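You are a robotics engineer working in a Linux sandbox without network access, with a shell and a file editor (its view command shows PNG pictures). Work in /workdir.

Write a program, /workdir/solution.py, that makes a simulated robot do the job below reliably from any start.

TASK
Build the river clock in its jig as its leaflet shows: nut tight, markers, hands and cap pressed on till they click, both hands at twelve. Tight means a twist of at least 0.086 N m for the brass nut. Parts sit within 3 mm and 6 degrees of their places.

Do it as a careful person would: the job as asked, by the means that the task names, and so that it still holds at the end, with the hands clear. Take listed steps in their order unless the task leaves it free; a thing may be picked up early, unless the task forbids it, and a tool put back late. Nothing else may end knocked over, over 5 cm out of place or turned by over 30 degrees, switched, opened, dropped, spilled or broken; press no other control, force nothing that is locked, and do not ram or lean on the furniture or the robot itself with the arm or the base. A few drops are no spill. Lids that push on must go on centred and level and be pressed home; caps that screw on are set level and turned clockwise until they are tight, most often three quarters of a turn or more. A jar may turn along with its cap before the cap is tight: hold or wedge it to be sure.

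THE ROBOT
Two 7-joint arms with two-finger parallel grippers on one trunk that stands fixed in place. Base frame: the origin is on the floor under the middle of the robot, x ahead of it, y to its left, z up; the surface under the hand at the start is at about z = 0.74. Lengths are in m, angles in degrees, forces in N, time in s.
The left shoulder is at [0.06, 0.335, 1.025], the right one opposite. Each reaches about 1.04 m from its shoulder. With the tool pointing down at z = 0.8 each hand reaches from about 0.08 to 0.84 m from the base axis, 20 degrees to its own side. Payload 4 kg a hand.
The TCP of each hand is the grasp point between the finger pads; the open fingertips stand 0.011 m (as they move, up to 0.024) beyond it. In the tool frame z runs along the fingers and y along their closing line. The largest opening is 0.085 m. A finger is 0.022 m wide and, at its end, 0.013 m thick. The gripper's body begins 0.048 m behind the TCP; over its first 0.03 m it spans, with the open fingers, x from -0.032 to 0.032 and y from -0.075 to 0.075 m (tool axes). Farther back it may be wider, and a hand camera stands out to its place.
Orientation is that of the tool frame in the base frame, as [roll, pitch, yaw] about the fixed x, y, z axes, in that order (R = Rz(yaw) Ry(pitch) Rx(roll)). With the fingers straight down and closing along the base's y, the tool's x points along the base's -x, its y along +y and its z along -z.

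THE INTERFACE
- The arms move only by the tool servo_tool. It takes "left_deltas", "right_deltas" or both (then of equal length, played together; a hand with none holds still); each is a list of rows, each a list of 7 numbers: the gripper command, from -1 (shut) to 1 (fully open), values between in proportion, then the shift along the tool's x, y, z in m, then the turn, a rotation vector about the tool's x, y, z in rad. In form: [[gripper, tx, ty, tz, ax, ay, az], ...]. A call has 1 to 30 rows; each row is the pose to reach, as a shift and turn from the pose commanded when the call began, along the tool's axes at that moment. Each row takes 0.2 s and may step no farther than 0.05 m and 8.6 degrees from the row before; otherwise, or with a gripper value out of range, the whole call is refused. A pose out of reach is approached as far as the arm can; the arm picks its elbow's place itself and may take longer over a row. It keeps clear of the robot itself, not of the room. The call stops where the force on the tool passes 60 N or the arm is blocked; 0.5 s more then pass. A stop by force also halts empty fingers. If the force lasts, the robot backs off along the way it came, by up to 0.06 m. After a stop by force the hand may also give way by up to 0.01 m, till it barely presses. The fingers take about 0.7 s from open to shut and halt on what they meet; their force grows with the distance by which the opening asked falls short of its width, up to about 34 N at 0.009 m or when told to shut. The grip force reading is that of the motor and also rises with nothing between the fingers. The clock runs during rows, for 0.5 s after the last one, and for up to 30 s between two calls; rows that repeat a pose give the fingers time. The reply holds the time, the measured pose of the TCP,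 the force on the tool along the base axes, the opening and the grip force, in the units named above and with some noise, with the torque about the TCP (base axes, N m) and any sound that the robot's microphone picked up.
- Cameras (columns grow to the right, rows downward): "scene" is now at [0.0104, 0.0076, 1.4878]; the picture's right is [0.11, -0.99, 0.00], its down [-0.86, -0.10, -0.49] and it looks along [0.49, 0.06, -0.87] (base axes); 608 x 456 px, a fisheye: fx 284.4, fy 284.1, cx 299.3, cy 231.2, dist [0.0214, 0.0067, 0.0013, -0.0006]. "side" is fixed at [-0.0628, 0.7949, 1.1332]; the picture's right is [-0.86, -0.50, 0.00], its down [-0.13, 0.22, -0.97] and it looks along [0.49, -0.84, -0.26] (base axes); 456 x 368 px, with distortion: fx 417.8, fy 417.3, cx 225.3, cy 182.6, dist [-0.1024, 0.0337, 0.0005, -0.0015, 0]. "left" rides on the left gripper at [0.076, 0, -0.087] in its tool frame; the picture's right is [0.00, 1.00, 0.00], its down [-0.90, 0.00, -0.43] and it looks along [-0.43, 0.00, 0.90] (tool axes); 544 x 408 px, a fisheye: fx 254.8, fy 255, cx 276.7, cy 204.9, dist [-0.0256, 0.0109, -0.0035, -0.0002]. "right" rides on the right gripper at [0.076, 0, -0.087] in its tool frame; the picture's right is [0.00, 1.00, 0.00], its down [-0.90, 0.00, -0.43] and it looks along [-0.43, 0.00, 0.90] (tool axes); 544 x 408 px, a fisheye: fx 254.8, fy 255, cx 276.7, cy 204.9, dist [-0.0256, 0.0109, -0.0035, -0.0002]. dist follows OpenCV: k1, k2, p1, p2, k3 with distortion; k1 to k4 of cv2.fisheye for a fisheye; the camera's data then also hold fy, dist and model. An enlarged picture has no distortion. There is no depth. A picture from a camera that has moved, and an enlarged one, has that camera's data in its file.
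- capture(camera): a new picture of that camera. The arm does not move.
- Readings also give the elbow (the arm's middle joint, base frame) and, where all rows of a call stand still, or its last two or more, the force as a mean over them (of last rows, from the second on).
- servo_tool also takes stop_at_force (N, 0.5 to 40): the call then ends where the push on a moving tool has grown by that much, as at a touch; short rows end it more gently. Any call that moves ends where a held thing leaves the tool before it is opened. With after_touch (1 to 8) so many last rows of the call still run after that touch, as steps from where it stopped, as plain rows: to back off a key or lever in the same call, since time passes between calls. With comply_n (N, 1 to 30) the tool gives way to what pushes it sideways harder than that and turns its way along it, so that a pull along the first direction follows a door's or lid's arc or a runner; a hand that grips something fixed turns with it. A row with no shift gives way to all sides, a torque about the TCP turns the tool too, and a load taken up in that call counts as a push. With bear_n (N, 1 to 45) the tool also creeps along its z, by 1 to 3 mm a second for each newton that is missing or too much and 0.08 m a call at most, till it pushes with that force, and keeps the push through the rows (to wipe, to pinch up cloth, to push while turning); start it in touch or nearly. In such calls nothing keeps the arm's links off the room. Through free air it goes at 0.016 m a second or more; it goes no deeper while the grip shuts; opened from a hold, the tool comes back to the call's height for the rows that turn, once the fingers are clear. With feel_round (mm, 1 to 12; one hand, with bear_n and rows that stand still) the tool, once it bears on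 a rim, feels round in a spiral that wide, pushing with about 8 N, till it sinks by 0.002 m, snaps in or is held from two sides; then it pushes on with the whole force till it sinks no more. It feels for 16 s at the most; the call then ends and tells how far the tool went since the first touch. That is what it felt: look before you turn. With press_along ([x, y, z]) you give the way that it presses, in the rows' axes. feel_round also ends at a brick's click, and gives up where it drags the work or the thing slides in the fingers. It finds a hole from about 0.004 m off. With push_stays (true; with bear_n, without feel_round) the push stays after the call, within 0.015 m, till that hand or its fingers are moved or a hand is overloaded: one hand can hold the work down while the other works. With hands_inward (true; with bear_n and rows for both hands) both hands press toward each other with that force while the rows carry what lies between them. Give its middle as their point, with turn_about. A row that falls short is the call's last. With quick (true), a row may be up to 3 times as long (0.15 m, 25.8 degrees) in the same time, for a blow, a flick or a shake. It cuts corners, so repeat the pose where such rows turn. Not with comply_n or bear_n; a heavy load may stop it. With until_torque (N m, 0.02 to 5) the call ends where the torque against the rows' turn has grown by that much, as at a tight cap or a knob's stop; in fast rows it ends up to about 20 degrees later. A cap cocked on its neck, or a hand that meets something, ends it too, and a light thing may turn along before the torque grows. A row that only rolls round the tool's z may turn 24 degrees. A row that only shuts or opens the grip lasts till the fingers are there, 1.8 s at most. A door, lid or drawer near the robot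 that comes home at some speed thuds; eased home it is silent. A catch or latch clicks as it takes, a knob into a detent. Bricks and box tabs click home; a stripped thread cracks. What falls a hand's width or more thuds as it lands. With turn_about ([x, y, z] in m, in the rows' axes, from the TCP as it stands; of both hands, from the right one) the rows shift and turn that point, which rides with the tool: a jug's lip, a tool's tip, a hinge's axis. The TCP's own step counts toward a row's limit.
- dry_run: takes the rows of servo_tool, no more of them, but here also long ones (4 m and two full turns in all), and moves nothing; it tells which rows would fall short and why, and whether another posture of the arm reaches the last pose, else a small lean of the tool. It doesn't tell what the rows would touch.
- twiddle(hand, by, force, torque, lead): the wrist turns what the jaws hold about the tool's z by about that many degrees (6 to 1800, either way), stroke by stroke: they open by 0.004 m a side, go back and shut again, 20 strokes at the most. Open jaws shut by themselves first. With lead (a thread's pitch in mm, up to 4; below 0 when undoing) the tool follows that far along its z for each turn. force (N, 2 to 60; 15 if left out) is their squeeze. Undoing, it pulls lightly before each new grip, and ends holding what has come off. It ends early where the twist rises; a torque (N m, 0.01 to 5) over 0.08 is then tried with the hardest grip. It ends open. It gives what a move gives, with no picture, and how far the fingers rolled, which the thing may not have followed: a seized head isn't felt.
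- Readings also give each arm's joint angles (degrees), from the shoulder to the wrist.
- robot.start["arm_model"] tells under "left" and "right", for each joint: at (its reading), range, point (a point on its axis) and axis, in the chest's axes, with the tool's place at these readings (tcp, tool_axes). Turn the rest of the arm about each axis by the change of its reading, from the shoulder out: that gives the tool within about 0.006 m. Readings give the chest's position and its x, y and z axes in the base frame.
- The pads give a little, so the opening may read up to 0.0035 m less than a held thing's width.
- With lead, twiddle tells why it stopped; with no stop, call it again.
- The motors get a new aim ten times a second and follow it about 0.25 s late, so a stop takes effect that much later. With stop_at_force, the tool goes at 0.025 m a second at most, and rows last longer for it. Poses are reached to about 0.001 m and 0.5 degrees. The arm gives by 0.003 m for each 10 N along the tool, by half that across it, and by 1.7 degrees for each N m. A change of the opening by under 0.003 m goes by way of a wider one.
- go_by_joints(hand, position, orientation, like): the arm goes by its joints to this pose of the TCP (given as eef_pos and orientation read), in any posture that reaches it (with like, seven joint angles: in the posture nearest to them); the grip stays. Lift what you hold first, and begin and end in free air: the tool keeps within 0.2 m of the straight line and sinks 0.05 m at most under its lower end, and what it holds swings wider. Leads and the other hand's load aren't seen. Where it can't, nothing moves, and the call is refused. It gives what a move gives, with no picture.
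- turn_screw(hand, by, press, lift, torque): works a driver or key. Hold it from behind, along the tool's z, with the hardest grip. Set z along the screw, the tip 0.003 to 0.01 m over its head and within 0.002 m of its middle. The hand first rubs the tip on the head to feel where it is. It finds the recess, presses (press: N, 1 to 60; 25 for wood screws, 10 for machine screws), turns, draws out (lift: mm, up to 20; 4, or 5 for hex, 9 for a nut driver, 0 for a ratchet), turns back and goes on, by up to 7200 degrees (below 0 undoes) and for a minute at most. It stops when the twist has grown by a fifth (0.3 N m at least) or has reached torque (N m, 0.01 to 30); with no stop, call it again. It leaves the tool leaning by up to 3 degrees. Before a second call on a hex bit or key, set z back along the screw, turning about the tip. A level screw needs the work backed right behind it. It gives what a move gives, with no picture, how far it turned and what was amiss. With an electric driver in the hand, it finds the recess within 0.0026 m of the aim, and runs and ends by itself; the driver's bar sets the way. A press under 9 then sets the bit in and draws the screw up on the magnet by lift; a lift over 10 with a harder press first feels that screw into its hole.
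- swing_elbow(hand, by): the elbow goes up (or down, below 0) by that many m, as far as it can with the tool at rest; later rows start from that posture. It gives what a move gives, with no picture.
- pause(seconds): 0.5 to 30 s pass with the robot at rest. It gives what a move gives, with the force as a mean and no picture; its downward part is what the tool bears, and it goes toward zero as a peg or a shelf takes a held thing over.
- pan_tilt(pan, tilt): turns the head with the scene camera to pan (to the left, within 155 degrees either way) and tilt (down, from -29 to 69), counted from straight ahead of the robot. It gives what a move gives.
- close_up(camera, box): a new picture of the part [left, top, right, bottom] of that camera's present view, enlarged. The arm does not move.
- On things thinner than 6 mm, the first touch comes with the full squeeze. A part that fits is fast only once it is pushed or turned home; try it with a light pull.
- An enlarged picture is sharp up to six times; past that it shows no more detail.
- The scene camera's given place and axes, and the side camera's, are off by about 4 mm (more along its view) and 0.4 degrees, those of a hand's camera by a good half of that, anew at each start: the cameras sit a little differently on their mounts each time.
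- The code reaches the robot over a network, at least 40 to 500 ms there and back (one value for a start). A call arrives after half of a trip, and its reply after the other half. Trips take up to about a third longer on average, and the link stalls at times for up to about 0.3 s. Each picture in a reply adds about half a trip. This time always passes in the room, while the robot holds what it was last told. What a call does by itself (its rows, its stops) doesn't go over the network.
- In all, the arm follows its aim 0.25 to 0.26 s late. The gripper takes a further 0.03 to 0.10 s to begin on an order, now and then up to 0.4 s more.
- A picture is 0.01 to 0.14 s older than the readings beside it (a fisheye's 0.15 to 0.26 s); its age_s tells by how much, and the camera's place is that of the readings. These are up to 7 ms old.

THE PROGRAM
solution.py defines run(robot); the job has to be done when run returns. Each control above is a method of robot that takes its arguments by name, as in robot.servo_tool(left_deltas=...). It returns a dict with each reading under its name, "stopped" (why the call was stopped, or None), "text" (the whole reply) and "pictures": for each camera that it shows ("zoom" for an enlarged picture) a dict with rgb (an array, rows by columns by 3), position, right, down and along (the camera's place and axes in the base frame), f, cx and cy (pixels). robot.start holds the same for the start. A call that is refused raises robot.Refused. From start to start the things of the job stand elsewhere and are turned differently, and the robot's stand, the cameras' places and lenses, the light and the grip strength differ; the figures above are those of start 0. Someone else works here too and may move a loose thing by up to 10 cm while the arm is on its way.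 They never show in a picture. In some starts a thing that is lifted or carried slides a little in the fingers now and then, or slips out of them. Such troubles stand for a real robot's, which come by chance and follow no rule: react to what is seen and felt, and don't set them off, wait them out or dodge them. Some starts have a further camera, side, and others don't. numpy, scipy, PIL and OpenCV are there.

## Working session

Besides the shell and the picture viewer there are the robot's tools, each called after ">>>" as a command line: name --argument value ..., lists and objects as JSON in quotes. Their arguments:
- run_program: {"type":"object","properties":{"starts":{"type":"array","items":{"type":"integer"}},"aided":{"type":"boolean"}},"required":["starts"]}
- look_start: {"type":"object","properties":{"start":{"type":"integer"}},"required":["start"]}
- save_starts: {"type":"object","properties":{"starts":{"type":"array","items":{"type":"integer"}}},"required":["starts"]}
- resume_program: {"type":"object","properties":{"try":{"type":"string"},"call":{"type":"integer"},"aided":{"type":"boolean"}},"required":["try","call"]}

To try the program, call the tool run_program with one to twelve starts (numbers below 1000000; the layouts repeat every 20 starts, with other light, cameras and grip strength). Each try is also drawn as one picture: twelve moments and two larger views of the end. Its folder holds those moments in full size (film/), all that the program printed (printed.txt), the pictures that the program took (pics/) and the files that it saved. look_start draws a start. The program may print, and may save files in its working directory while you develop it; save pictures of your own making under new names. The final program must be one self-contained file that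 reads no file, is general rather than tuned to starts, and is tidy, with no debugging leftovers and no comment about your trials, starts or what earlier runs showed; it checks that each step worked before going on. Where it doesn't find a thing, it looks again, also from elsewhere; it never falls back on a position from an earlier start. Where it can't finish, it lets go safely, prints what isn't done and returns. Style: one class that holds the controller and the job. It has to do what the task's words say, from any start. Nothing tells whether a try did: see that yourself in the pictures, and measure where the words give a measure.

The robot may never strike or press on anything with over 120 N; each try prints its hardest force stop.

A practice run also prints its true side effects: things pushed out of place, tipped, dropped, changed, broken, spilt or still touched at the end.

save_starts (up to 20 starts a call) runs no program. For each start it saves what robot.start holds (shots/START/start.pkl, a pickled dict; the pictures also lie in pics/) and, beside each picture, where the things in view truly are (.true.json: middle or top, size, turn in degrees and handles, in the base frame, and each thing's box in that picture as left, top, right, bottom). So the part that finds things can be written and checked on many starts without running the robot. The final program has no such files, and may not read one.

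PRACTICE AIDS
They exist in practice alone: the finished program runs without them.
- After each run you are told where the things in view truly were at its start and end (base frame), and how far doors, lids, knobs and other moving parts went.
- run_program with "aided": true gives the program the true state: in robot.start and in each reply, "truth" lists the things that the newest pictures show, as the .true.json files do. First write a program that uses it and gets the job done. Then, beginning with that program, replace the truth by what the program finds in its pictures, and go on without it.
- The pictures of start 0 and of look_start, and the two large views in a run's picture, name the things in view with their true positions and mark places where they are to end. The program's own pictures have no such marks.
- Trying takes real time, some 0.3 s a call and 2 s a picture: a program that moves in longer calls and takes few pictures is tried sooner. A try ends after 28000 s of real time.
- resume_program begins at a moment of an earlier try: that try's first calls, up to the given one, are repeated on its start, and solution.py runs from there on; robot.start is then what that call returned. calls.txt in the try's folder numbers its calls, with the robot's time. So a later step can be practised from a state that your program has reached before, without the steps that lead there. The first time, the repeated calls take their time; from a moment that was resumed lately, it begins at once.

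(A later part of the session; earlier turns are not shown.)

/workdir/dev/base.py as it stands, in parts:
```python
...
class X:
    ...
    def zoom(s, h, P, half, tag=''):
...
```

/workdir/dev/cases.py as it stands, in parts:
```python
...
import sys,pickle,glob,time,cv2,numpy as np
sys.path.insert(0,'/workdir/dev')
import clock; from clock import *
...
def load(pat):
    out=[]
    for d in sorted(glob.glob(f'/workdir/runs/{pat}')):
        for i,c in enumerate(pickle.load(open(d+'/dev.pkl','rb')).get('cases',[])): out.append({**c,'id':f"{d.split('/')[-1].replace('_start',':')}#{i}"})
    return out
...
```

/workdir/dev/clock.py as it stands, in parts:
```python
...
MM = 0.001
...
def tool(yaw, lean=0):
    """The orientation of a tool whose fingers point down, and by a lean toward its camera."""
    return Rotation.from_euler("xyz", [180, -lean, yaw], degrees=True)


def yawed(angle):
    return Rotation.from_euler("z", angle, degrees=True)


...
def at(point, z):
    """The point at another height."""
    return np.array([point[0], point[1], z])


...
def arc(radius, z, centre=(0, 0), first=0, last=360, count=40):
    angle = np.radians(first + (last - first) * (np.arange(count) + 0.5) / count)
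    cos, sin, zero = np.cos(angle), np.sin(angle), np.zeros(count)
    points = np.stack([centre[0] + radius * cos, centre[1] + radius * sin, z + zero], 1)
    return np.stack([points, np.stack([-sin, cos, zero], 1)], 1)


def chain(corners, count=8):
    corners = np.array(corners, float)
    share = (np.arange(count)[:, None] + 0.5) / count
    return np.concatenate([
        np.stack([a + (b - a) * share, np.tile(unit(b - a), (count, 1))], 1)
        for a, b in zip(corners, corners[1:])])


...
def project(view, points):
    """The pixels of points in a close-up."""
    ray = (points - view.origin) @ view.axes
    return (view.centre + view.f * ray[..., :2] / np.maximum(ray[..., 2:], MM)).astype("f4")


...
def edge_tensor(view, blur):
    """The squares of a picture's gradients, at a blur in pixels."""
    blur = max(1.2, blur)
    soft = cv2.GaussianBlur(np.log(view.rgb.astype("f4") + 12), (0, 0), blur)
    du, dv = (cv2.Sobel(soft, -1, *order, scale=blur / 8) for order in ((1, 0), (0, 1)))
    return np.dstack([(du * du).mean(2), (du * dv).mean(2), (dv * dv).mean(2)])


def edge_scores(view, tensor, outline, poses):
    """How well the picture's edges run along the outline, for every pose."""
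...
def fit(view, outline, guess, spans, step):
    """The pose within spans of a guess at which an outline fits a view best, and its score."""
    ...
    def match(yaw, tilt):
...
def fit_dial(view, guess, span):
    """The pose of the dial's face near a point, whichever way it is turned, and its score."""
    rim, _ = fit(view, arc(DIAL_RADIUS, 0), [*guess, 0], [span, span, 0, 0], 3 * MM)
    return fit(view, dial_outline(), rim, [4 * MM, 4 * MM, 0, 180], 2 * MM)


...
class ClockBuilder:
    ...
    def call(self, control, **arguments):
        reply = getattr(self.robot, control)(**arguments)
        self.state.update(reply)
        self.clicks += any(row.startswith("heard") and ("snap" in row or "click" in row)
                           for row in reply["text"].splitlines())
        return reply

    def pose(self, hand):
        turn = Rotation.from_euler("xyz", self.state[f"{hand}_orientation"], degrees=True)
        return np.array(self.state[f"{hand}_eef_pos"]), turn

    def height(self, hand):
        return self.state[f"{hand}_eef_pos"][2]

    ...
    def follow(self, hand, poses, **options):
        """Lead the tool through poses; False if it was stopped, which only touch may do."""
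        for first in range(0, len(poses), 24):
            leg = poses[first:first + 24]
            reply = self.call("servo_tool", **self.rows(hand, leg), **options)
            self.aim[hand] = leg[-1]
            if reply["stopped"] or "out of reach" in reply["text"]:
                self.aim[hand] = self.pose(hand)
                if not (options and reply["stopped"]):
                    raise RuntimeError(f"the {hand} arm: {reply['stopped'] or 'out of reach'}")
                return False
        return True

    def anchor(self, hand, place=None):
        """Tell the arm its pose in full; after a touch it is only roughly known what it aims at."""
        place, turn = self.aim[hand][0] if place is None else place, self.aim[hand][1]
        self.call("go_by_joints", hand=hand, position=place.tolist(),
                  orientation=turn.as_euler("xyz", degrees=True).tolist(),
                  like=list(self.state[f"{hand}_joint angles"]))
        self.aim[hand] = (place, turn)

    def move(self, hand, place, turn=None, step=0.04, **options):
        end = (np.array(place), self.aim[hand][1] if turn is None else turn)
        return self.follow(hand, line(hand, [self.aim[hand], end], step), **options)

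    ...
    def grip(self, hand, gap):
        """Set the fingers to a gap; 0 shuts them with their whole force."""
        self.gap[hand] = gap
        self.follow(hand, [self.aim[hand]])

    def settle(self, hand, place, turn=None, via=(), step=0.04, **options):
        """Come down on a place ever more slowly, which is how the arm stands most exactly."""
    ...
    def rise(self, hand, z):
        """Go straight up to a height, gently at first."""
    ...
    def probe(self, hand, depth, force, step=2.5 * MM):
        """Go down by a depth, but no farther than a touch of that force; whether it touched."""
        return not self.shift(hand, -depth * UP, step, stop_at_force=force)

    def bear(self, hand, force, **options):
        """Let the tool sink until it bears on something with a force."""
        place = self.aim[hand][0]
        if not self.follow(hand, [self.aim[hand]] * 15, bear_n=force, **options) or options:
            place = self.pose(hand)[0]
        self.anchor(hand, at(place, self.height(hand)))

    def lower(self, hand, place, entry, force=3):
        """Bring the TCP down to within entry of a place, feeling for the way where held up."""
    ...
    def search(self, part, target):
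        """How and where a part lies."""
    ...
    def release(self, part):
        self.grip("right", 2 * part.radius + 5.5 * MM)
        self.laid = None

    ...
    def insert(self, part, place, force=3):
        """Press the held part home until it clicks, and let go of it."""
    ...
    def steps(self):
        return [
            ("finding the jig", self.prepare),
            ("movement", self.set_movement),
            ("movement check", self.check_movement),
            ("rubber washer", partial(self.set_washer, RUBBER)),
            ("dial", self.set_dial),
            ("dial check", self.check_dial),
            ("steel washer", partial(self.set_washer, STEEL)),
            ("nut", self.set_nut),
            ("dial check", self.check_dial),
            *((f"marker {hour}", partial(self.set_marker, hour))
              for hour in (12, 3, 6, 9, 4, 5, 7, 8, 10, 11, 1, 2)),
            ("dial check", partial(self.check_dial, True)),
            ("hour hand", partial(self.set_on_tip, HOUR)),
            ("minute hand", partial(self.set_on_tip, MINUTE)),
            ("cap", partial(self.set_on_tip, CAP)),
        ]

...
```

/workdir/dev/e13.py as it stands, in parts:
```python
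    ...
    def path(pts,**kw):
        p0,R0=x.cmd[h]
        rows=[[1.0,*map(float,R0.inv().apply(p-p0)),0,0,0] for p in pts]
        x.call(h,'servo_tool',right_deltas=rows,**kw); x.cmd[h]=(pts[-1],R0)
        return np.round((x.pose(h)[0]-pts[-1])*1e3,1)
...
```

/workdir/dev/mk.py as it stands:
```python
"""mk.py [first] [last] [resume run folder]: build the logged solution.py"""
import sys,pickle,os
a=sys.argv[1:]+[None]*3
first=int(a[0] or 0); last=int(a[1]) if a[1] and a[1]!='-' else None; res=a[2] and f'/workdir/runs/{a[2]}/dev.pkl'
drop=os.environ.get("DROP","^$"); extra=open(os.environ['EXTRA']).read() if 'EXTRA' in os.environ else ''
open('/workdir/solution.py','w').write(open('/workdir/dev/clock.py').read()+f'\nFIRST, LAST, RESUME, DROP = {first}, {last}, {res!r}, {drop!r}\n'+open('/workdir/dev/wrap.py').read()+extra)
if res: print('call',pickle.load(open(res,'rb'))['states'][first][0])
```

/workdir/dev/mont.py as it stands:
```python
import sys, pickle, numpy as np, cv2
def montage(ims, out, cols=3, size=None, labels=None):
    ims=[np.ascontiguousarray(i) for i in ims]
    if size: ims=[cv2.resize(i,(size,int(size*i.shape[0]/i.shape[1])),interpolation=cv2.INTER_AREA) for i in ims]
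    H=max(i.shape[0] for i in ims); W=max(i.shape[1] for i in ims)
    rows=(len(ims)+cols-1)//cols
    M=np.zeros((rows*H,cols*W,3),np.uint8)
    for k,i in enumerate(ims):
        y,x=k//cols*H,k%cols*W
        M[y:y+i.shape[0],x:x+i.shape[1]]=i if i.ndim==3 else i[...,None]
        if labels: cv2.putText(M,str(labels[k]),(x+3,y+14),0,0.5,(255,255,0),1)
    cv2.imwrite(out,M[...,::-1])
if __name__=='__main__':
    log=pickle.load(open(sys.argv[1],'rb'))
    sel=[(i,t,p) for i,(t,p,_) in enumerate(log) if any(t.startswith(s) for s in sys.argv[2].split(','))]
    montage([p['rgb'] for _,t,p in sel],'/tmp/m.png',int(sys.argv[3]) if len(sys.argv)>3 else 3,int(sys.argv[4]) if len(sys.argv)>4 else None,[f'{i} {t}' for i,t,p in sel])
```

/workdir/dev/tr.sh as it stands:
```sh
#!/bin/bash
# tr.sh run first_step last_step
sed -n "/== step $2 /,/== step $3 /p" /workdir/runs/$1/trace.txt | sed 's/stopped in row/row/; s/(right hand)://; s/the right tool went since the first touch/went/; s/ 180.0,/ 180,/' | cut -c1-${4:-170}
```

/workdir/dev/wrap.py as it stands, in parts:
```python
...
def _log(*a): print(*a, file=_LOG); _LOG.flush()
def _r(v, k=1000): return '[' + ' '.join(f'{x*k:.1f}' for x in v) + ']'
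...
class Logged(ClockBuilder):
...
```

```bash
cd /workdir && grep -H '^!!' runs/0[23]*/trace.txt runs/042*/trace.txt | grep -v "forced drop" | sed 's/runs\///; s/\/trace.txt:!! //; s/RuntimeError//' | cut -c1-110 | uniq -c | awk '$2 !~ /^03[4-9]/' | head -60; python3 - <<'E'
import re,glob
import numpy as np
rows=[]
for f in sorted(glob.glob('/workdir/runs/0[34]*/trace.txt')):
    txt=open(f).read()
    for blk in txt.split('== step ')[1:]:
        if ' marker ' not in blk.split('\n')[0]: continue
        L=blk.split('\n'); z0=None
        out=[]
        for l in L:
            m=re.match(r'\d+ t\S+ (\S+) r \[(\S+) (\S+) (\S+)\] (\S+) F\[(\S+) (\S+) (\S+)\]',l)
            if not m: continue
            z=float(m[4])
            if m[1].startswith('grip<take'):
                z0=z-756 if z<800 else None; out=[]
            if z0 and m[1].startswith('bear'): out.append(f'{z-826-z0:.1f}'+('f' if 'went' in l else ''))
            if z0 and m[1].startswith('shift<probe'): out.append(f'P{z-826-z0:.1f}'+('!' if 'snap' in l else '?'))
        rows.append((f.split('/')[-2][:3]+f.split('start')[1].split('/')[0],L[0].split()[2],' '.join(out)))
import itertools
for k,g in itertools.groupby(rows,key=lambda r:r[0]): print(k,' | '.join(f'{r[1]}: {r[2]}' for r in g))
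E
```

```text
      2 022_start2 movement ("it didn't go down to its seat")
      1 022_start2 rubber washer ('the right arm: stopped in row 7 (right hand): the held thing left the tool; the com
      2 022_start2 rubber washer ("it isn't to be seen")
      2 024_start10 dial ('the left arm: out of reach')
      1 024_start3 dial ('the left arm: stopped in row 8 (left hand): the held thing left the tool; the commanded pose
      1 024_start3 dial ("it isn't to be seen")
      1 029_start0 dial ('the right arm: out of reach')
      1 029_start0 cap ("it didn't click")
      1 029_start0 cap ValueError('expected a matrix (2-D array), got a 1 array')
      1 029_start10 nut ('the right arm: stopped in row 8 (right hand): the held thing left the tool; the commanded po
      1 029_start10 nut ("it isn't to be seen")
      1 029_start10 marker 3 ("it didn't go down to its seat")
      2 029_start10 marker 9 ("it isn't to be seen")
      1 029_start10 marker 2 ("it didn't click")
      2 029_start10 marker 11 ("it isn't to be seen")
      1 033_start1 marker 6 ('the right arm: stopped in row 9 (right hand): the held thing left the tool; the commande
      2 033_start1 marker 9 ("it isn't to be seen")
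      2 033_start2 movement check ("it isn't in the pocket")
      1 033_start3 nut ("it doesn't come tight")
      1 033_start3 nut ("it isn't to be seen")
      1 042_start7 marker 12 ("it didn't go down to its seat")
      1 042_start7 marker 12 ('it slipped out of the fingers')
      1 042_start7 marker 12 ('the right arm: stopped in row 10 (right hand): the held thing left the tool; the comman
      8 042_start7 hour hand ("it doesn't point to twelve")
      1 042_start8 dial ("it isn't seen between the hands")
      7 042_start8 dial ("it isn't to be seen")
      1 042_start9 marker 7 ('the right arm: stopped in row 1 (right hand): the held thing left the tool; the commande
      1 042_start9 marker 10 ("it didn't click")
      1 042_start9 marker 10 ('the fingers missed it')
      1 042_start9 marker 10 ('the fingers met something on their way down')
      1 042_start9 marker 10 ('the right arm: stopped in row 1 (right hand): the held thing left the tool; the command
      1 042_start9 marker 10 ('the right arm: stopped in row 7 (right hand): the held thing left the tool; the command
      2 042_start9 marker 10 ('the fingers missed it')
      1 042_start9 marker 10 ('the right arm: stopped in row 5 (right hand): the held thing left the tool; the command
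0331 12: 8.2 8.0 4.7f P-0.9! | 3: 8.1 7.5 4.5f P-0.8! | 6: 8.3 7.5 4.3f P-1.5! | 9:  | 1: 7.7 6.9 P-0.6! | 2: 5.5 P-2.1! | 4: 6.4 P-2.4! | 5: 6.3 P-0.9! | 7: 9.7 9.7 4.0f P-0.6! | 8: 7.4 4.8 P-2.8! | 10: 6.5 P-2.1! | 11: 7.4 6.6 P-0.2!
0333 12: 6.6 P-1.0! | 3: 6.7 P0.2! | 6: 6.5 P-0.5! | 9: 6.7 P0.3! | 1: 6.4 P0.2! | 2: 8.7 8.7 3.1f P-1.5! | 4: 8.3 5.7 P0.3! | 5: 7.2 6.2 P-0.4! | 7: 9.3 6.8 P-0.9! | 8: 5.6 P-1.2! | 10: 6.5 P-0.3! | 11: 8.7 8.8 4.9f P-0.3!
0334 12: 6.4 P-1.2! | 3: 6.8 P-1.7! | 6: 7.4 5.6 P-1.3! | 9: 9.1 9.1 3.9f P-0.5! | 1: 5.7 P-1.8! | 2: 7.7 6.4 P-1.0! | 4: 6.4 P-0.9! | 5: 9.9 9.4 2.8f P-1.7! | 7: 8.9 5.0 P-1.6! | 8: 7.7 7.5 4.5f P1.9? P5.3! | 10: 7.1 5.5 P-1.9! | 11: 8.8 8.7 2.7f P-1.2!
0335 12: 7.7 6.4 P1.0! | 3: 10.4 6.7 P0.1! | 6: 6.8 6.7 P-1.2! | 9: 10.3 8.5 4.8f P-0.7! | 1: 6.5 P-0.6! | 2: 7.1 6.3 P-0.2! | 4: 6.8 P-1.2! | 5: 6.9 4.3 P0.1! | 7: 7.0 P-0.6! | 8: 6.0 P-1.2! | 10: 6.7 P-1.5! | 11: 7.2 8.5 4.3f P-1.9!
0336 12: 7.5 6.6 P-1.3! | 3: 6.8 P-1.0! | 6: 7.6 7.6 3.1f P-1.5! | 9: 9.4 7.0 6.5 P-0.3! | 1: 7.6 6.2 P-0.3! | 2: 7.3 6.4 P-0.2! | 4: 6.4 P-2.6! | 5: 5.2 P-1.1! | 7: 6.7 P-1.2! | 8: 6.7 P-0.5! | 10: 6.5 P-1.0! | 11: 8.6 8.3 3.4f P-1.6!
0394 12:  | 3:  | 6: 13.9 P5.2! | 9: P-69.1? | 4: P4.7! | 5:  | 7:  | 8: P16.0? | 10:  | 11:  | 1:  | 2: 
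0427 12:  | 3: 9.7 9.7 5.2f P-0.1! | 6: 6.7 P-0.6! | 9: 10.3 10.3 4.8f P-0.9! | 4: 7.2 5.8 P-0.2! | 5: 7.2 7.0 4.0f P-0.8! | 7: 7.0 5.0 P-1.1! | 8: 8.4 8.1 5.7f P-0.4! | 10: 6.6 P-1.3! | 11: 7.3 6.7 P0.4! | 1: 6.8 P-1.1! | 2: 6.0 P-1.3!
0429 12: 8.5 7.0 4.9f P-0.3! | 3: 7.7 6.6 P1.3! | 6: 9.1 6.9 6.7 5.3f 5.0f P-1.6! | 9: 6.3 P-0.3! | 4: 6.2 P-0.2! | 5: 6.4 3.9 P-2.1! | 7: 6.2 P-1.2! | 8: 5.6 P-1.6! | 10: 
```

```bash
cd /workdir && cat > /tmp/x.py <<'E'

_K = [0]
def _insert(self, part, place, force=3):
    k = _K[0]; _K[0] += 1
    self.lower("right", place, 8.3 * MM, force)
    off = np.array([0, 1.7 * MM * (-1) ** (k // 3), 0])
    self.anchor("right", self.pose("right")[0] + off)
    _log('   VARIANT', 'ABC'[k % 3], 'off', off, 'seat z', _r(place))
    self.call('pause', seconds=0.5)
    if k % 3 == 0: self.probe("right", 0.016, 15, 1.5 * MM)
    elif k % 3 == 1: self.bear("right", 17)
    else: self.bear("right", 17, comply_n=1.5)
    self.release(part)
    if not self.clicks:
        self.rise("right", self.aim["right"][0][2] + 0.012)
        z = self.height("right") - 0.012
        self.gap["right"] = 2 * part.radius + 8 * MM
        self.move("right", self.aim["right"][0], tool(0))
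        self.settle("right", at(place, z), tool(0))
        self.grip("right", 0)
        self.bear("right", 17, comply_n=1.5)
        self.release(part)
    _log('   RESULT', 'ABC'[k % 3], self.clicks)
Logged.insert = _insert
TRIES = 1; GO_ON = True
E
EXTRA=/tmp/x.py python3 dev/mk.py 9 21 042_start9
```

```text
call 169
```

>>> resume_program --try "042_start9" --call 169 --aided true

```text
start 9: the program ran to its end; ended at 977 s after 276 calls; force stops 0; side effects: none; picture: runs/043_start9/film.png
truly, at the start (base frame, m): clock movement middle [0.378, 0.217, 0.772], turned -106.0 degrees; river dial middle [0.572, 0.303, 0.799], turned -122.0 degrees; rubber washer middle [0.616, -0.14, 0.757], turned -83.0 degrees; steel washer middle [0.553, -0.148, 0.757], turned -83.0 degrees; brass hour marker middle [0.404, -0.128, 0.755], turned -90.0 degrees; maple hour marker middle [0.404, -0.166, 0.755], turned -90.0 degrees; maple hour marker middle [0.404, -0.204, 0.755], turned -90.0 degrees; brass hour marker middle [0.404, -0.242, 0.755], turned -90.0 degrees; maple hour marker middle [0.404, -0.28, 0.755], turned -90.0 degrees; maple hour marker middle [0.404, -0.318, 0.755], turned -90.0 degrees; brass hour marker middle [0.446, -0.128, 0.755], turned -90.0 degrees; maple hour marker middle [0.446, -0.166, 0.755], turned -90.0 degrees; maple hour marker middle [0.446, -0.204, 0.755], turned -90.0 degrees; brass hour marker middle [0.446, -0.242, 0.755], turned -90.0 degrees; maple hour marker middle [0.446, -0.28, 0.755], turned -90.0 degrees; maple hour marker middle [0.446, -0.318, 0.755], turned -90.0 degrees
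truly, at the end (base frame, m): clock movement middle [0.465, 0.07, 0.821], turned -90.0 degrees; river dial middle [0.471, 0.069, 0.817], turned -89.0 degrees; rubber washer middle [0.465, 0.069, 0.806], turned -116.0 degrees; steel washer middle [0.465, 0.069, 0.827], turned -110.0 degrees; brass hour marker middle [0.466, 0.006, 0.825], turned -90.0 degrees; maple hour marker middle [0.519, 0.101, 0.824], turned -92.0 degrees; maple hour marker middle [0.435, 0.014, 0.824], turned -91.0 degrees; brass hour marker middle [0.528, 0.07, 0.824], turned -90.0 degrees; maple hour marker middle [0.433, 0.123, 0.824], turned -92.0 degrees; maple hour marker middle [0.498, 0.015, 0.824], turned -90.0 degrees; brass hour marker middle [0.402, 0.068, 0.824], turned -91.0 degrees; maple hour marker middle [0.41, 0.1, 0.825], turned -93.0 degrees; maple hour marker middle [0.496, 0.124, 0.825], turned -94.0 degrees; brass hour marker middle [0.464, 0.132, 0.824], turned -91.0 degrees; maple hour marker middle [0.411, 0.037, 0.824], turned -92.0 degrees; maple hour marker middle [0.52, 0.038, 0.824], turned -90.0 degrees
The clock is built.
t 976.5 calls 445
```

```bash
cd /workdir; dev/tr.sh 043_start9 9 21 170 | grep -E "==|VARIANT|RESULT|bear|probe|insert|!!|release" | sed 's/ r \[/ [/' | head -120
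```

```text
== step 9 marker 12 after call 169
180 t512.5 lower<_insert [529.2 73.0 863.9] 180,0.0,89.9 F[-0.6 -0.1 0.3] op15.8
181 t516.0 bear<lower [528.5 73.0 859.0] 180,0.0,89.9 F[-1.2 -0.6 3.8] op15.8
   VARIANT A off [0.     0.0017 0.    ] seat z [528.7 72.7 851.1]
184 t518.7 _insert<set_marker [528.7 73.1 859.4] 180.1,0.2,89.9 F[-0.6 -3.1 -1.0] op15.8
185 t521.5 shift<probe [527.7 74.5 855.7] 180,-0.2,90.1 F[-0.5 -1.2 0.9] op15.8 row 11  touch
186 t522.5 grip<release [527.6 74.9 856.0] 180,-0.2,90.1 F[0.2 0.7 -0.5] op21.6
187 t523.9 rise<_insert [528.8 74.8 866.5] 180,-0.2,90.1 F[-1.0 1.0 -0.5] op21.6
189 t527.9 _insert<set_marker [527.1 73.8 867.1] 180.2,-0.1,-0.3 F[0.2 -0.5 -0.4] op24.1
190 t529.6 settle<_insert [528.7 72.8 857.1] 180.2,0.0,-0.1 F[0.4 -0.2 0.0] op24.1
191 t530.6 grip<_insert [528.2 72.8 856.5] 180.3,0.0,-0.1 F[-0.4 1.5 -0.5] op16.3
192 t534.2 bear<_insert [528.6 70.2 849.8] 179.9,-0.1,-0.1 F[0.9 -1.4 16.9] op16.0 heard: snap
194 t536.0 grip<release [528.2 70.2 850.0] 180,-0.2,-0.2 F[0.1 0.0 1.1] op21.6
   RESULT A 1
== step 10 marker 3 after call 194
210 t562.0 lower<_insert [467.5 8.0 865.1] 179.9,-0.1,89.8 F[-0.3 0.7 0.3] op16.1
211 t565.6 bear<lower [467.0 7.9 860.4] 179.9,-0.1,89.8 F[-0.1 -0.4 3.2] op16.1
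213 t569.9 bear<lower [467.0 7.8 860.3] 179.9,-0.1,89.8 F[0.2 -0.9 2.4] op16.1
215 t581.0 bear<lower [466.8 6.0 855.7] 179.5,0.3,89.6 F[0.7 0.5 0.5] op16.1 went: [-0.0012, -0.0023, -0.0051] row 15  it sank and bears again, or is held from two side
   VARIANT B off [0.     0.0017 0.    ] seat z [466.5 7.5 851.2]
218 t583.7 _insert<set_marker [467.2 5.5 855.4] 179.6,0.4,89.6 F[-0.4 -2.8 0.4] op16.1
219 t587.3 bear<_insert [466.6 6.2 849.3] 179.7,0.2,89.7 F[-4.6 -5.1 16.8] op16.1 heard: snap
221 t589.1 grip<release [467.3 7.0 849.9] 179.8,0.2,89.7 F[-0.3 0.9 2.3] op21.7
   RESULT B 1
== step 11 marker 6 after call 221
235 t611.5 lower<_insert [403.1 66.2 865.3] 179.9,-0.1,89.9 F[-0.4 0.4 -0.4] op16.3
236 t615.0 bear<lower [402.7 66.4 859.1] 179.9,-0.1,89.9 F[-0.3 0.1 2.1] op16.3
   VARIANT C off [0.     0.0017 0.    ] seat z [403.1 66.8 851.6]
239 t617.6 _insert<set_marker [402.5 67.5 858.5] 179.9,0.0,89.9 F[-0.4 0.0 1.0] op16.3
240 t621.2 bear<_insert [402.8 66.8 852.0] 179.4,-0.8,89.9 F[-1.1 0.1 17.5] op16.3 heard: snap
242 t623.2 grip<release [402.6 67.1 852.8] 180.1,-0.1,90.0 F[-0.2 -0.3 -0.2] op21.7
   RESULT C 1
== step 12 marker 9 after call 242
259 t651.4 lower<_insert [464.7 132.5 866.1] 180.1,-0.1,90.0 F[0.4 0.0 0.5] op16.2
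260 t655.0 bear<lower [464.1 133.4 858.5] 180.1,-0.1,90.0 F[0.4 -0.7 2.6] op16.2
   VARIANT A off [ 0.     -0.0017  0.    ] seat z [464.1 132.9 852.0]
263 t657.6 _insert<set_marker [464.9 131.1 859.3] 180.1,-0.2,90.0 F[0.0 2.2 0.1] op16.2
264 t660.4 shift<probe [463.5 133.0 850.9] 180,-0.2,90.0 F[-3.5 -2.0 12.4] op16.2 heard: snap
265 t662.2 grip<release [463.5 132.9 850.9] 180,-0.2,90.0 F[-0.2 0.4 0.1] op21.8
   RESULT A 1
== step 13 marker 4 after call 265
277 t683.3 lower<_insert [435.1 12.2 865.2] 180,0.0,90.1 F[-0.3 -0.1 0.1] op12.0
278 t686.8 bear<lower [435.6 12.5 859.4] 180,-0.1,90.1 F[-0.2 0.2 4.1] op12.0
   VARIANT B off [ 0.     -0.0017  0.    ] seat z [435.3 13.3 851.4]
281 t689.5 _insert<set_marker [436.0 11.1 857.7] 180,-0.3,90.1 F[-0.4 2.0 -0.9] op12.0
282 t693.1 bear<_insert [436.8 12.4 850.2] 180,-0.3,90.1 F[-4.6 -1.4 17.8] op12.0 heard: snap
284 t694.9 grip<release [436.6 11.4 849.0] 180,0.2,90.2 F[0.2 -0.9 0.6] op17.6
   RESULT B 1
== step 14 marker 5 after call 284
305 t727.2 lower<_insert [411.7 34.4 865.7] 179.9,0.0,89.9 F[-0.4 -0.1 0.2] op12.3
306 t730.8 bear<lower [412.3 34.6 859.6] 179.8,0.0,90.0 F[-0.4 -0.6 2.7] op12.3
308 t735.1 bear<lower [412.3 34.6 860.0] 179.8,0.0,90.0 F[-0.7 -0.7 2.6] op12.3
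310 t745.3 bear<lower [412.9 32.1 855.5] 179.5,-0.5,90.0 F[-0.5 0.3 0.7] op12.3 went: [-0.0006, -0.0026, -0.0035] row 15  it sank and bears again, or is held from two s
   VARIANT C off [ 0.     -0.0017  0.    ] seat z [412.7 34.6 851.2]
313 t747.9 _insert<set_marker [413.4 31.7 855.4] 179.6,-0.6,90.1 F[-1.7 1.6 1.1] op12.3
314 t751.5 bear<_insert [411.5 33.2 849.9] 179.1,-0.6,90.1 F[-1.2 0.0 16.6] op12.3 heard: snap
316 t753.2 grip<release [410.3 33.3 849.3] 179.6,-0.6,90.2 F[-0.7 0.6 0.0] op17.8
   RESULT C 1
== step 15 marker 7 after call 316
329 t774.8 lower<_insert [410.1 98.2 865.0] 179.9,-0.1,90.0 F[0.1 0.7 -0.2] op12.3
330 t778.3 bear<lower [410.3 99.3 857.6] 179.9,-0.1,90.0 F[-1.6 -1.1 2.6] op12.3
   VARIANT A off [0.     0.0017 0.    ] seat z [411.3 98.6 851.3]
333 t781.0 _insert<set_marker [411.2 101.2 857.8] 179.8,0.0,90.0 F[1.0 -2.2 -0.2] op12.3
334 t784.0 shift<probe [411.2 101.5 849.2] 180,-0.2,90.0 F[1.5 -0.4 0.6] op12.3 row 11  touch
335 t785.3 grip<release [410.8 101.3 851.0] 180,-0.1,90.0 F[-0.2 0.5 0.5] op17.5
336 t786.7 rise<_insert [410.3 101.0 861.4] 179.9,-0.2,90.0 F[-0.3 1.0 -0.4] op17.5
338 t790.6 _insert<set_marker [410.4 100.5 861.3] 180.1,0.1,0.0 F[-0.2 -0.3 1.2] op19.7
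339 t792.4 settle<_insert [412.0 99.0 849.5] 180.1,0.1,0.2 F[-0.3 -1.1 0.6] op19.7
340 t793.6 grip<_insert [412.1 99.3 849.7] 180.1,0.1,0.2 F[0.8 0.1 2.9] op12.3
341 t797.1 bear<_insert [412.0 99.5 849.5] 179.9,-0.1,0.1 F[-1.0 -1.1 16.9] op12.3 heard: snap
343 t799.1 grip<release [412.1 99.4 849.6] 179.9,0.0,0.1 F[-0.6 0.0 -0.4] op17.3
   RESULT A 1
== step 16 marker 8 after call 343
356 t823.4 lower<_insert [432.9 122.3 863.1] 179.8,-0.2,90.1 F[-0.9 0.4 0.3] op12.4
357 t826.9 bear<lower [432.6 121.9 858.0] 179.8,-0.2,90.1 F[0.1 1.1 3.0] op12.0
   VARIANT B off [0.     0.0017 0.    ] seat z [432.7 122.4 851.3]
360 t829.7 _insert<set_marker [433.2 122.8 857.4] 179.7,-0.1,90.1 F[0.3 -1.1 0.9] op12.0
361 t833.3 bear<_insert [432.2 124.9 850.6] 179.7,-0.3,90.2 F[-2.4 -4.4 16.8] op12.0 heard: snap
363 t835.2 grip<release [432.5 124.0 849.6] 179.8,-0.3,90.2 F[-0.2 -1.0 -0.6] op17.4
   RESULT B 1
== step 17 marker 10 after call 363
376 t857.8 lower<_insert [496.5 124.2 864.8] 179.9,-0.2,90.2 F[-0.3 0.4 -0.2] op12.0
377 t861.4 bear<lower [495.6 125.0 858.0] 179.8,-0.2,90.2 F[-0.3 0.0 2.3] op12.0
   VARIANT C off [0.     0.0017 0.    ] seat z [495.4 124.8 850.7]
380 t864.0 _insert<set_marker [495.5 125.9 858.2] 179.8,0.1,90.1 F[-0.7 -3.0 0.4] op12.0
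381 t867.6 bear<_insert [495.0 127.5 849.9] 180.1,-0.4,89.9 F[-0.4 -0.3 15.7] op12.0 heard: snap
383 t869.4 grip<release [494.8 127.7 849.9] 180,0.0,90.1 F[0.2 -0.1 -0.1] op17.6
   RESULT C 1
== step 18 marker 11 after call 383
396 t891.2 lower<_insert [519.3 105.3 867.6] 180,0.0,90.1 F[-0.1 -0.8 -0.3] op12.5
397 t894.8 bear<lower [519.5 103.9 859.7] 179.8,0.1,90.0 F[1.9 0.3 2.6] op12.0
   VARIANT A off [ 0.     -0.0017  0.    ] seat z [519.3 105.0 853.7]
400 t897.6 _insert<set_marker [520.1 102.7 859.4] 180,-0.1,90.0 F[0.1 2.4 0.4] op12.0
401 t900.4 shift<probe [519.0 101.0 851.8] 179.9,-0.1,90.0 F[-3.2 -2.1 10.5] op12.0 heard: snap
402 t901.8 grip<release [519.0 100.8 851.6] 180,0.0,90.0 F[0.4 0.2 -0.4] op17.5
   RESULT A 1
== step 19 marker 1 after call 402
415 t925.5 lower<_insert [521.8 37.5 864.1] 180.1,0.0,90.0 F[0.0 0.3 -0.1] op12.0
416 t929.1 bear<lower [521.3 38.7 858.8] 180.1,0.0,90.0 F[-0.1 -0.2 2.6] op12.0
   VARIANT B off [ 0.     -0.0017  0.    ] seat z [521.7 38.5 851.1]
419 t931.8 _insert<set_marker [521.7 38.3 858.7] 180.1,-0.1,90.0 F[-0.2 2.2 0.2] op12.0
420 t935.3 bear<_insert [520.8 37.2 849.6] 180.1,-0.1,90.0 F[-5.7 -1.3 17.5] op12.0 heard: snap
422 t937.1 grip<release [521.4 35.4 850.2] 180.1,0.0,90.0 F[-0.2 -0.8 2.2] op17.5
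   RESULT B 1
== step 20 marker 2 after call 422
435 t959.9 lower<_insert [497.8 15.4 865.4] 180,0.0,90.0 F[0.6 0.0 -0.2] op11.9
436 t963.4 bear<lower [497.2 16.6 857.4] 179.9,0.0,90.0 F[-0.7 -0.5 2.4] op11.9
   VARIANT C off [ 0.     -0.0017  0.    ] seat z [497.4 14.8 851.3]
439 t966.1 _insert<set_marker [497.2 16.6 857.4] 180,0.0,90.0 F[0.0 -0.3 0.3] op11.9
440 t969.6 bear<_insert [498.3 15.4 850.0] 179.9,-0.1,90.0 F[-0.5 -0.5 16.6] op11.9 heard: snap
442 t971.6 grip<release [498.7 15.5 850.1] 180.1,-0.1,90.1 F[0.0 0.6 1.2] op17.7
   RESULT C 1
== step 21 clearing the right hand after call 442
```

```bash
cd /workdir; for d in runs/042_start7 runs/042_start8 runs/042_start9 runs/043_start9 runs/033_start4 runs/033_start5 runs/033_start6; do echo $d $(stat -c '%w | %y' $d | cut -c12-19,46-57) $(ls -l --time-style=+%T $d | awk '{print $6,$7}' | tr '\n' ' '); done; uptime; ps aux --sort=-%cpu | head -5; df -h /workdir /tmp; du -sh runs
```

```text
runs/042_start7 12:48:51-21 13:31:08 00:00:00 calls.txt 13:30:14 dev.pkl 13:31:08 film 00:00:00 film.png 13:30:06 pics 13:30:14 printed.txt 12:48:51 solution.py 13:30:14 trace.txt
runs/042_start8 12:48:51-21 12:58:06 00:00:00 calls.txt 12:57:46 dev.pkl 12:58:06 film 00:00:00 film.png 12:57:39 pics 12:57:46 printed.txt 12:48:51 solution.py 12:57:46 trace.txt
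runs/042_start9 12:48:49-21 13:26:29 00:00:00 calls.txt 13:25:30 dev.pkl 13:26:28 film 00:00:00 film.png 13:24:49 pics 13:25:29 printed.txt 12:48:49 solution.py 13:25:29 trace.txt
runs/043_start9 13:37:47-21 14:15:58 00:00:00 calls.txt 14:15:09 dev.pkl 14:15:57 film 00:00:00 film.png 14:13:42 pics 14:15:09 printed.txt 13:37:47 solution.py 14:15:09 trace.txt
runs/033_start4 10:00:39-21 10:33:01 00:00:00 calls.txt 10:32:10 dev.pkl 10:33:01 film 00:00:00 film.png 10:32:04 pics 10:32:10 printed.txt 10:00:39 solution.py 10:32:10 trace.txt
runs/033_start5 10:00:15-21 10:32:59 00:00:00 calls.txt 10:32:02 dev.pkl 10:32:58 film 00:00:00 film.png 10:31:56 pics 10:32:02 printed.txt 10:00:15 solution.py 10:32:02 trace.txt
runs/033_start6 10:00:13-21 10:30:09 00:00:00 calls.txt 10:29:15 dev.pkl 10:30:09 film 00:00:00 film.png 10:29:11 pics 10:29:15 printed.txt 10:00:13 solution.py 10:29:15 trace.txt
 14:16:37 up  7:57,  0 users,  load average: 0.05, 0.02, 0.00
USER       PID %CPU %MEM    VSZ   RSS TTY      STAT START   TIME COMMAND
root         1  0.1  0.2  62940 11964 ?        S<Ll 06:19   0:45 /process_api --firecracker-init --addr 0.0.0.0:2024 --max-ws-buffer-size 32768 --block-local-connections --log-vsock-port 5002 --control-vsock-port 5001 --listen-vsock-port 2024 --tcp-readiness-only --auth-required
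root      6744  0.1  0.0      0     0 ?        I    14:15   0:00 [kdamond.0]
root      6784  0.0  0.0      0     0 ?        I    14:16   0:00 [kworker/1:1-events]
Filesystem      Size  Used Avail Use% Mounted on
/dev/vda        252G  2.9G   79G   4% /
/dev/vda        252G  2.9G   79G   4% /
1.5G	runs
```

```bash
cd /workdir && ls runs | cut -c1-3 | uniq -c | sort -rn | head -4; grep -h "^== step" runs/042_start7/trace.txt | head -0; python3 - <<'E'
import sys,pickle,glob,re,cv2,numpy as np
sys.path.insert(0,'/workdir/dev')
from clock import *
from mont import montage
txt=open('runs/042_start7/trace.txt').read()
print([(b.split('\n')[0].split(' after')[0], re.search(r' t(\d+)',b)[1]) for b in txt.split('== step ')[1:] if re.search(r' t(\d+)',b)])
ims=[]
for run in ['042_start7','042_start8','042_start9']:
    d=pickle.load(open(f'runs/{run}/dev.pkl','rb'))
    pics=sorted(glob.glob(f'runs/{run}/pics/*zoom.png'))
    st=pickle.loads(d['states'][3][1]); jig=st['jig']
    for (n,step,v),p in zip(d['seen'],pics):
        v=SimpleNamespace(**v); v.rgb=cv2.imread(p)[...,::-1].copy()
        if step=='finding the jig': last=v
        if step=='dial' and n<70 and not 'dv' in locals(): dv=v
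    out=[]
    for y in (-26,26):
        c=jig[:3]+yawed(jig[3]).apply([-84*MM,y*MM,79*MM])
        best=max(((*fit(last,arc(r*MM,0),[*c,0],[3*MM,3*MM,0,0],MM),r) for r in np.arange(2.5,6,0.25)),key=lambda t:t[1])
        out.append((np.round(yawed(-jig[3]).apply(best[0][:3]-jig[:3])*1000,1),round(best[1],2),best[2]))
        uv=project(last,c).astype(int); ims.append(cv2.resize(last.rgb[max(0,uv[1]-40):uv[1]+40,max(0,uv[0]-40):uv[0]+40],(320,320),interpolation=cv2.INTER_CUBIC))
    pose,s=fit_dial(dv,np.array([*(dv.origin[:2]),.808]),0.015)
    fl=max(((edge_scores(dv,edge_tensor(dv,1.2),chain([(-x*MM,-.035,0),(-x*MM,.035,0)],30),pose[None])[0],x) for x in np.arange(76,84,0.25)))
    print(run,np.round(jig,4),out,s,fl); del dv
montage(ims,'/tmp/m.png',3)
E
```

```text
     12 018
      7 021
      6 033
      3 042
[('0 finding the jig', '3'), ('1 movement', '26'), ('2 movement check', '60'), ('3 rubber washer', '74'), ('4 dial', '150'), ('5 dial check', '232'), ('6 steel washer', '254'), ('7 nut', '286'), ('8 dial check', '531'), ('9 marker 12', '542'), ('10 marker 3', '815'), ('11 marker 6', '867'), ('12 marker 9', '906'), ('13 marker 4', '955'), ('14 marker 5', '992'), ('15 marker 7', '1041'), ('16 marker 8', '1082'), ('17 marker 10', '1129'), ('18 marker 11', '1164'), ('19 marker 1', '1207'), ('20 marker 2', '1241'), ('21 dial check', '1272'), ('22 hour hand', '1282'), ('23 clearing the right hand', '1343')]Traceback (most recent call last):
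  File "<stdin>", line 22, in <module>
NameError: name 'dv' is not defined. Did you mean: 'd'?
```

View /tmp/m.png

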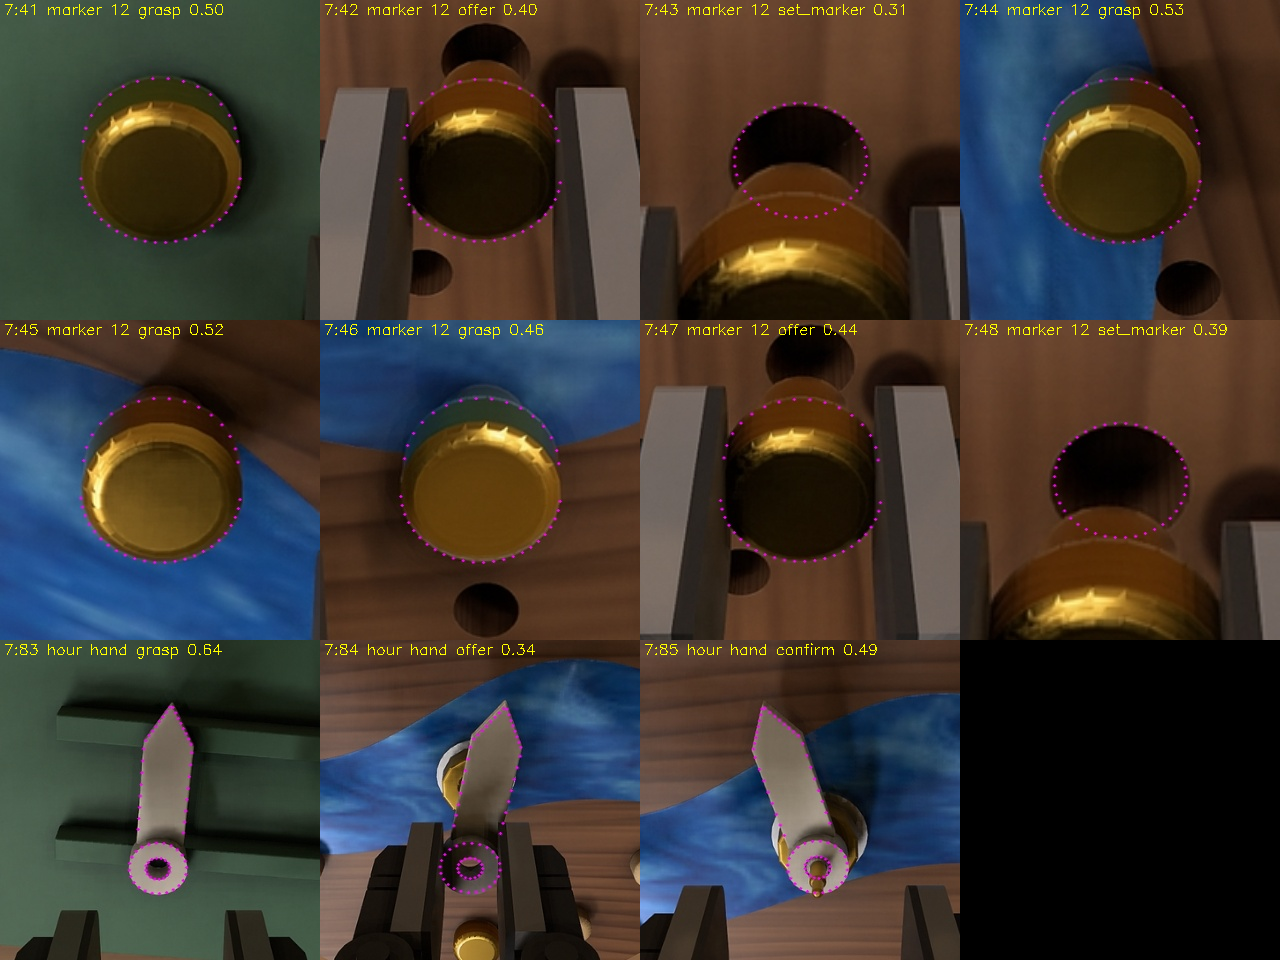

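```bash
cd /workdir && python3 - <<'E'
import sys,pickle,glob,re,cv2,numpy as np
sys.path.insert(0,'/workdir/dev')
from clock import *
from mont import montage
ims=[]
for run in ['042_start7','042_start8','042_start9']:
    d=pickle.load(open(f'runs/{run}/dev.pkl','rb'))
    pics=sorted(glob.glob(f'runs/{run}/pics/*zoom.png'),key=lambda p:int(p.split('/')[-1].split('_')[0]))
    st=pickle.loads(d['states'][3][1]); jig=st['jig']; dv=None
    print(len(pics),len(d['seen']))
    for (n,step,v),p in zip(d['seen'],pics):
        v=SimpleNamespace(**v); v.rgb=cv2.imread(p)[...,::-1].copy()
        if step=='finding the jig': last=v
        if step=='dial' and dv is None: dv=v
    out=[]
    for y in (-26,26):
        c=jig[:3]+yawed(jig[3]).apply([-84*MM,y*MM,79*MM])
        best=max(((*fit(last,arc(r*MM,0),[*c,0],[3*MM,3*MM,0,0],MM),r) for r in np.arange(2.5,6,0.25)),key=lambda t:t[1])
        out.append((np.round(yawed(-jig[3]).apply(best[0][:3]-jig[:3])*1000,1),round(best[1],2),best[2]))
        uv=project(last,c).astype(int); ims.append(cv2.resize(last.rgb[max(0,uv[1]-40):uv[1]+40,max(0,uv[0]-40):uv[0]+40],(320,320),interpolation=cv2.INTER_CUBIC))
    pose,s=fit_dial(dv,np.array([*(dv.origin[:2]),.808]),0.015)
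    fl=max(((edge_scores(dv,edge_tensor(dv,1.2),chain([(-x*MM,-.035,0),(-x*MM,.035,0)],30),pose[None])[0],x) for x in np.arange(76,84,0.25)))
    print(run,np.round(jig,4),out,s,fl)
montage(ims,'/tmp/m.png',3)
E
```

```text
100 100
042_start7 [ 0.4646  0.0692  0.74   -0.0305] [(array([-85.3, -25.8,  79. ]), 0.37, np.float64(5.5)), (array([-86.5,  27.2,  79. ]), 0.37, np.float64(2.5))] 0.39359667897224426 (np.float32(0.23975648), np.float64(78.75))
75 75
042_start8 [ 0.4641  0.0683  0.74   -0.0872] [(array([-86.5, -26.3,  79. ]), 0.45, np.float64(2.5)), (array([-86.5,  26.7,  79. ]), 0.42, np.float64(2.5))] 0.38552215695381165 (np.float32(0.3025626), np.float64(79.25))
108 108
042_start9 [ 0.4647  0.0701  0.74   -0.0598] [(array([-85.6, -25.9,  79. ]), 0.47, np.float64(2.5)), (array([-85.5,  26.2,  79. ]), 0.43, np.float64(2.5))] 0.3522283434867859 (np.float32(0.24971238), np.float64(78.0))
```

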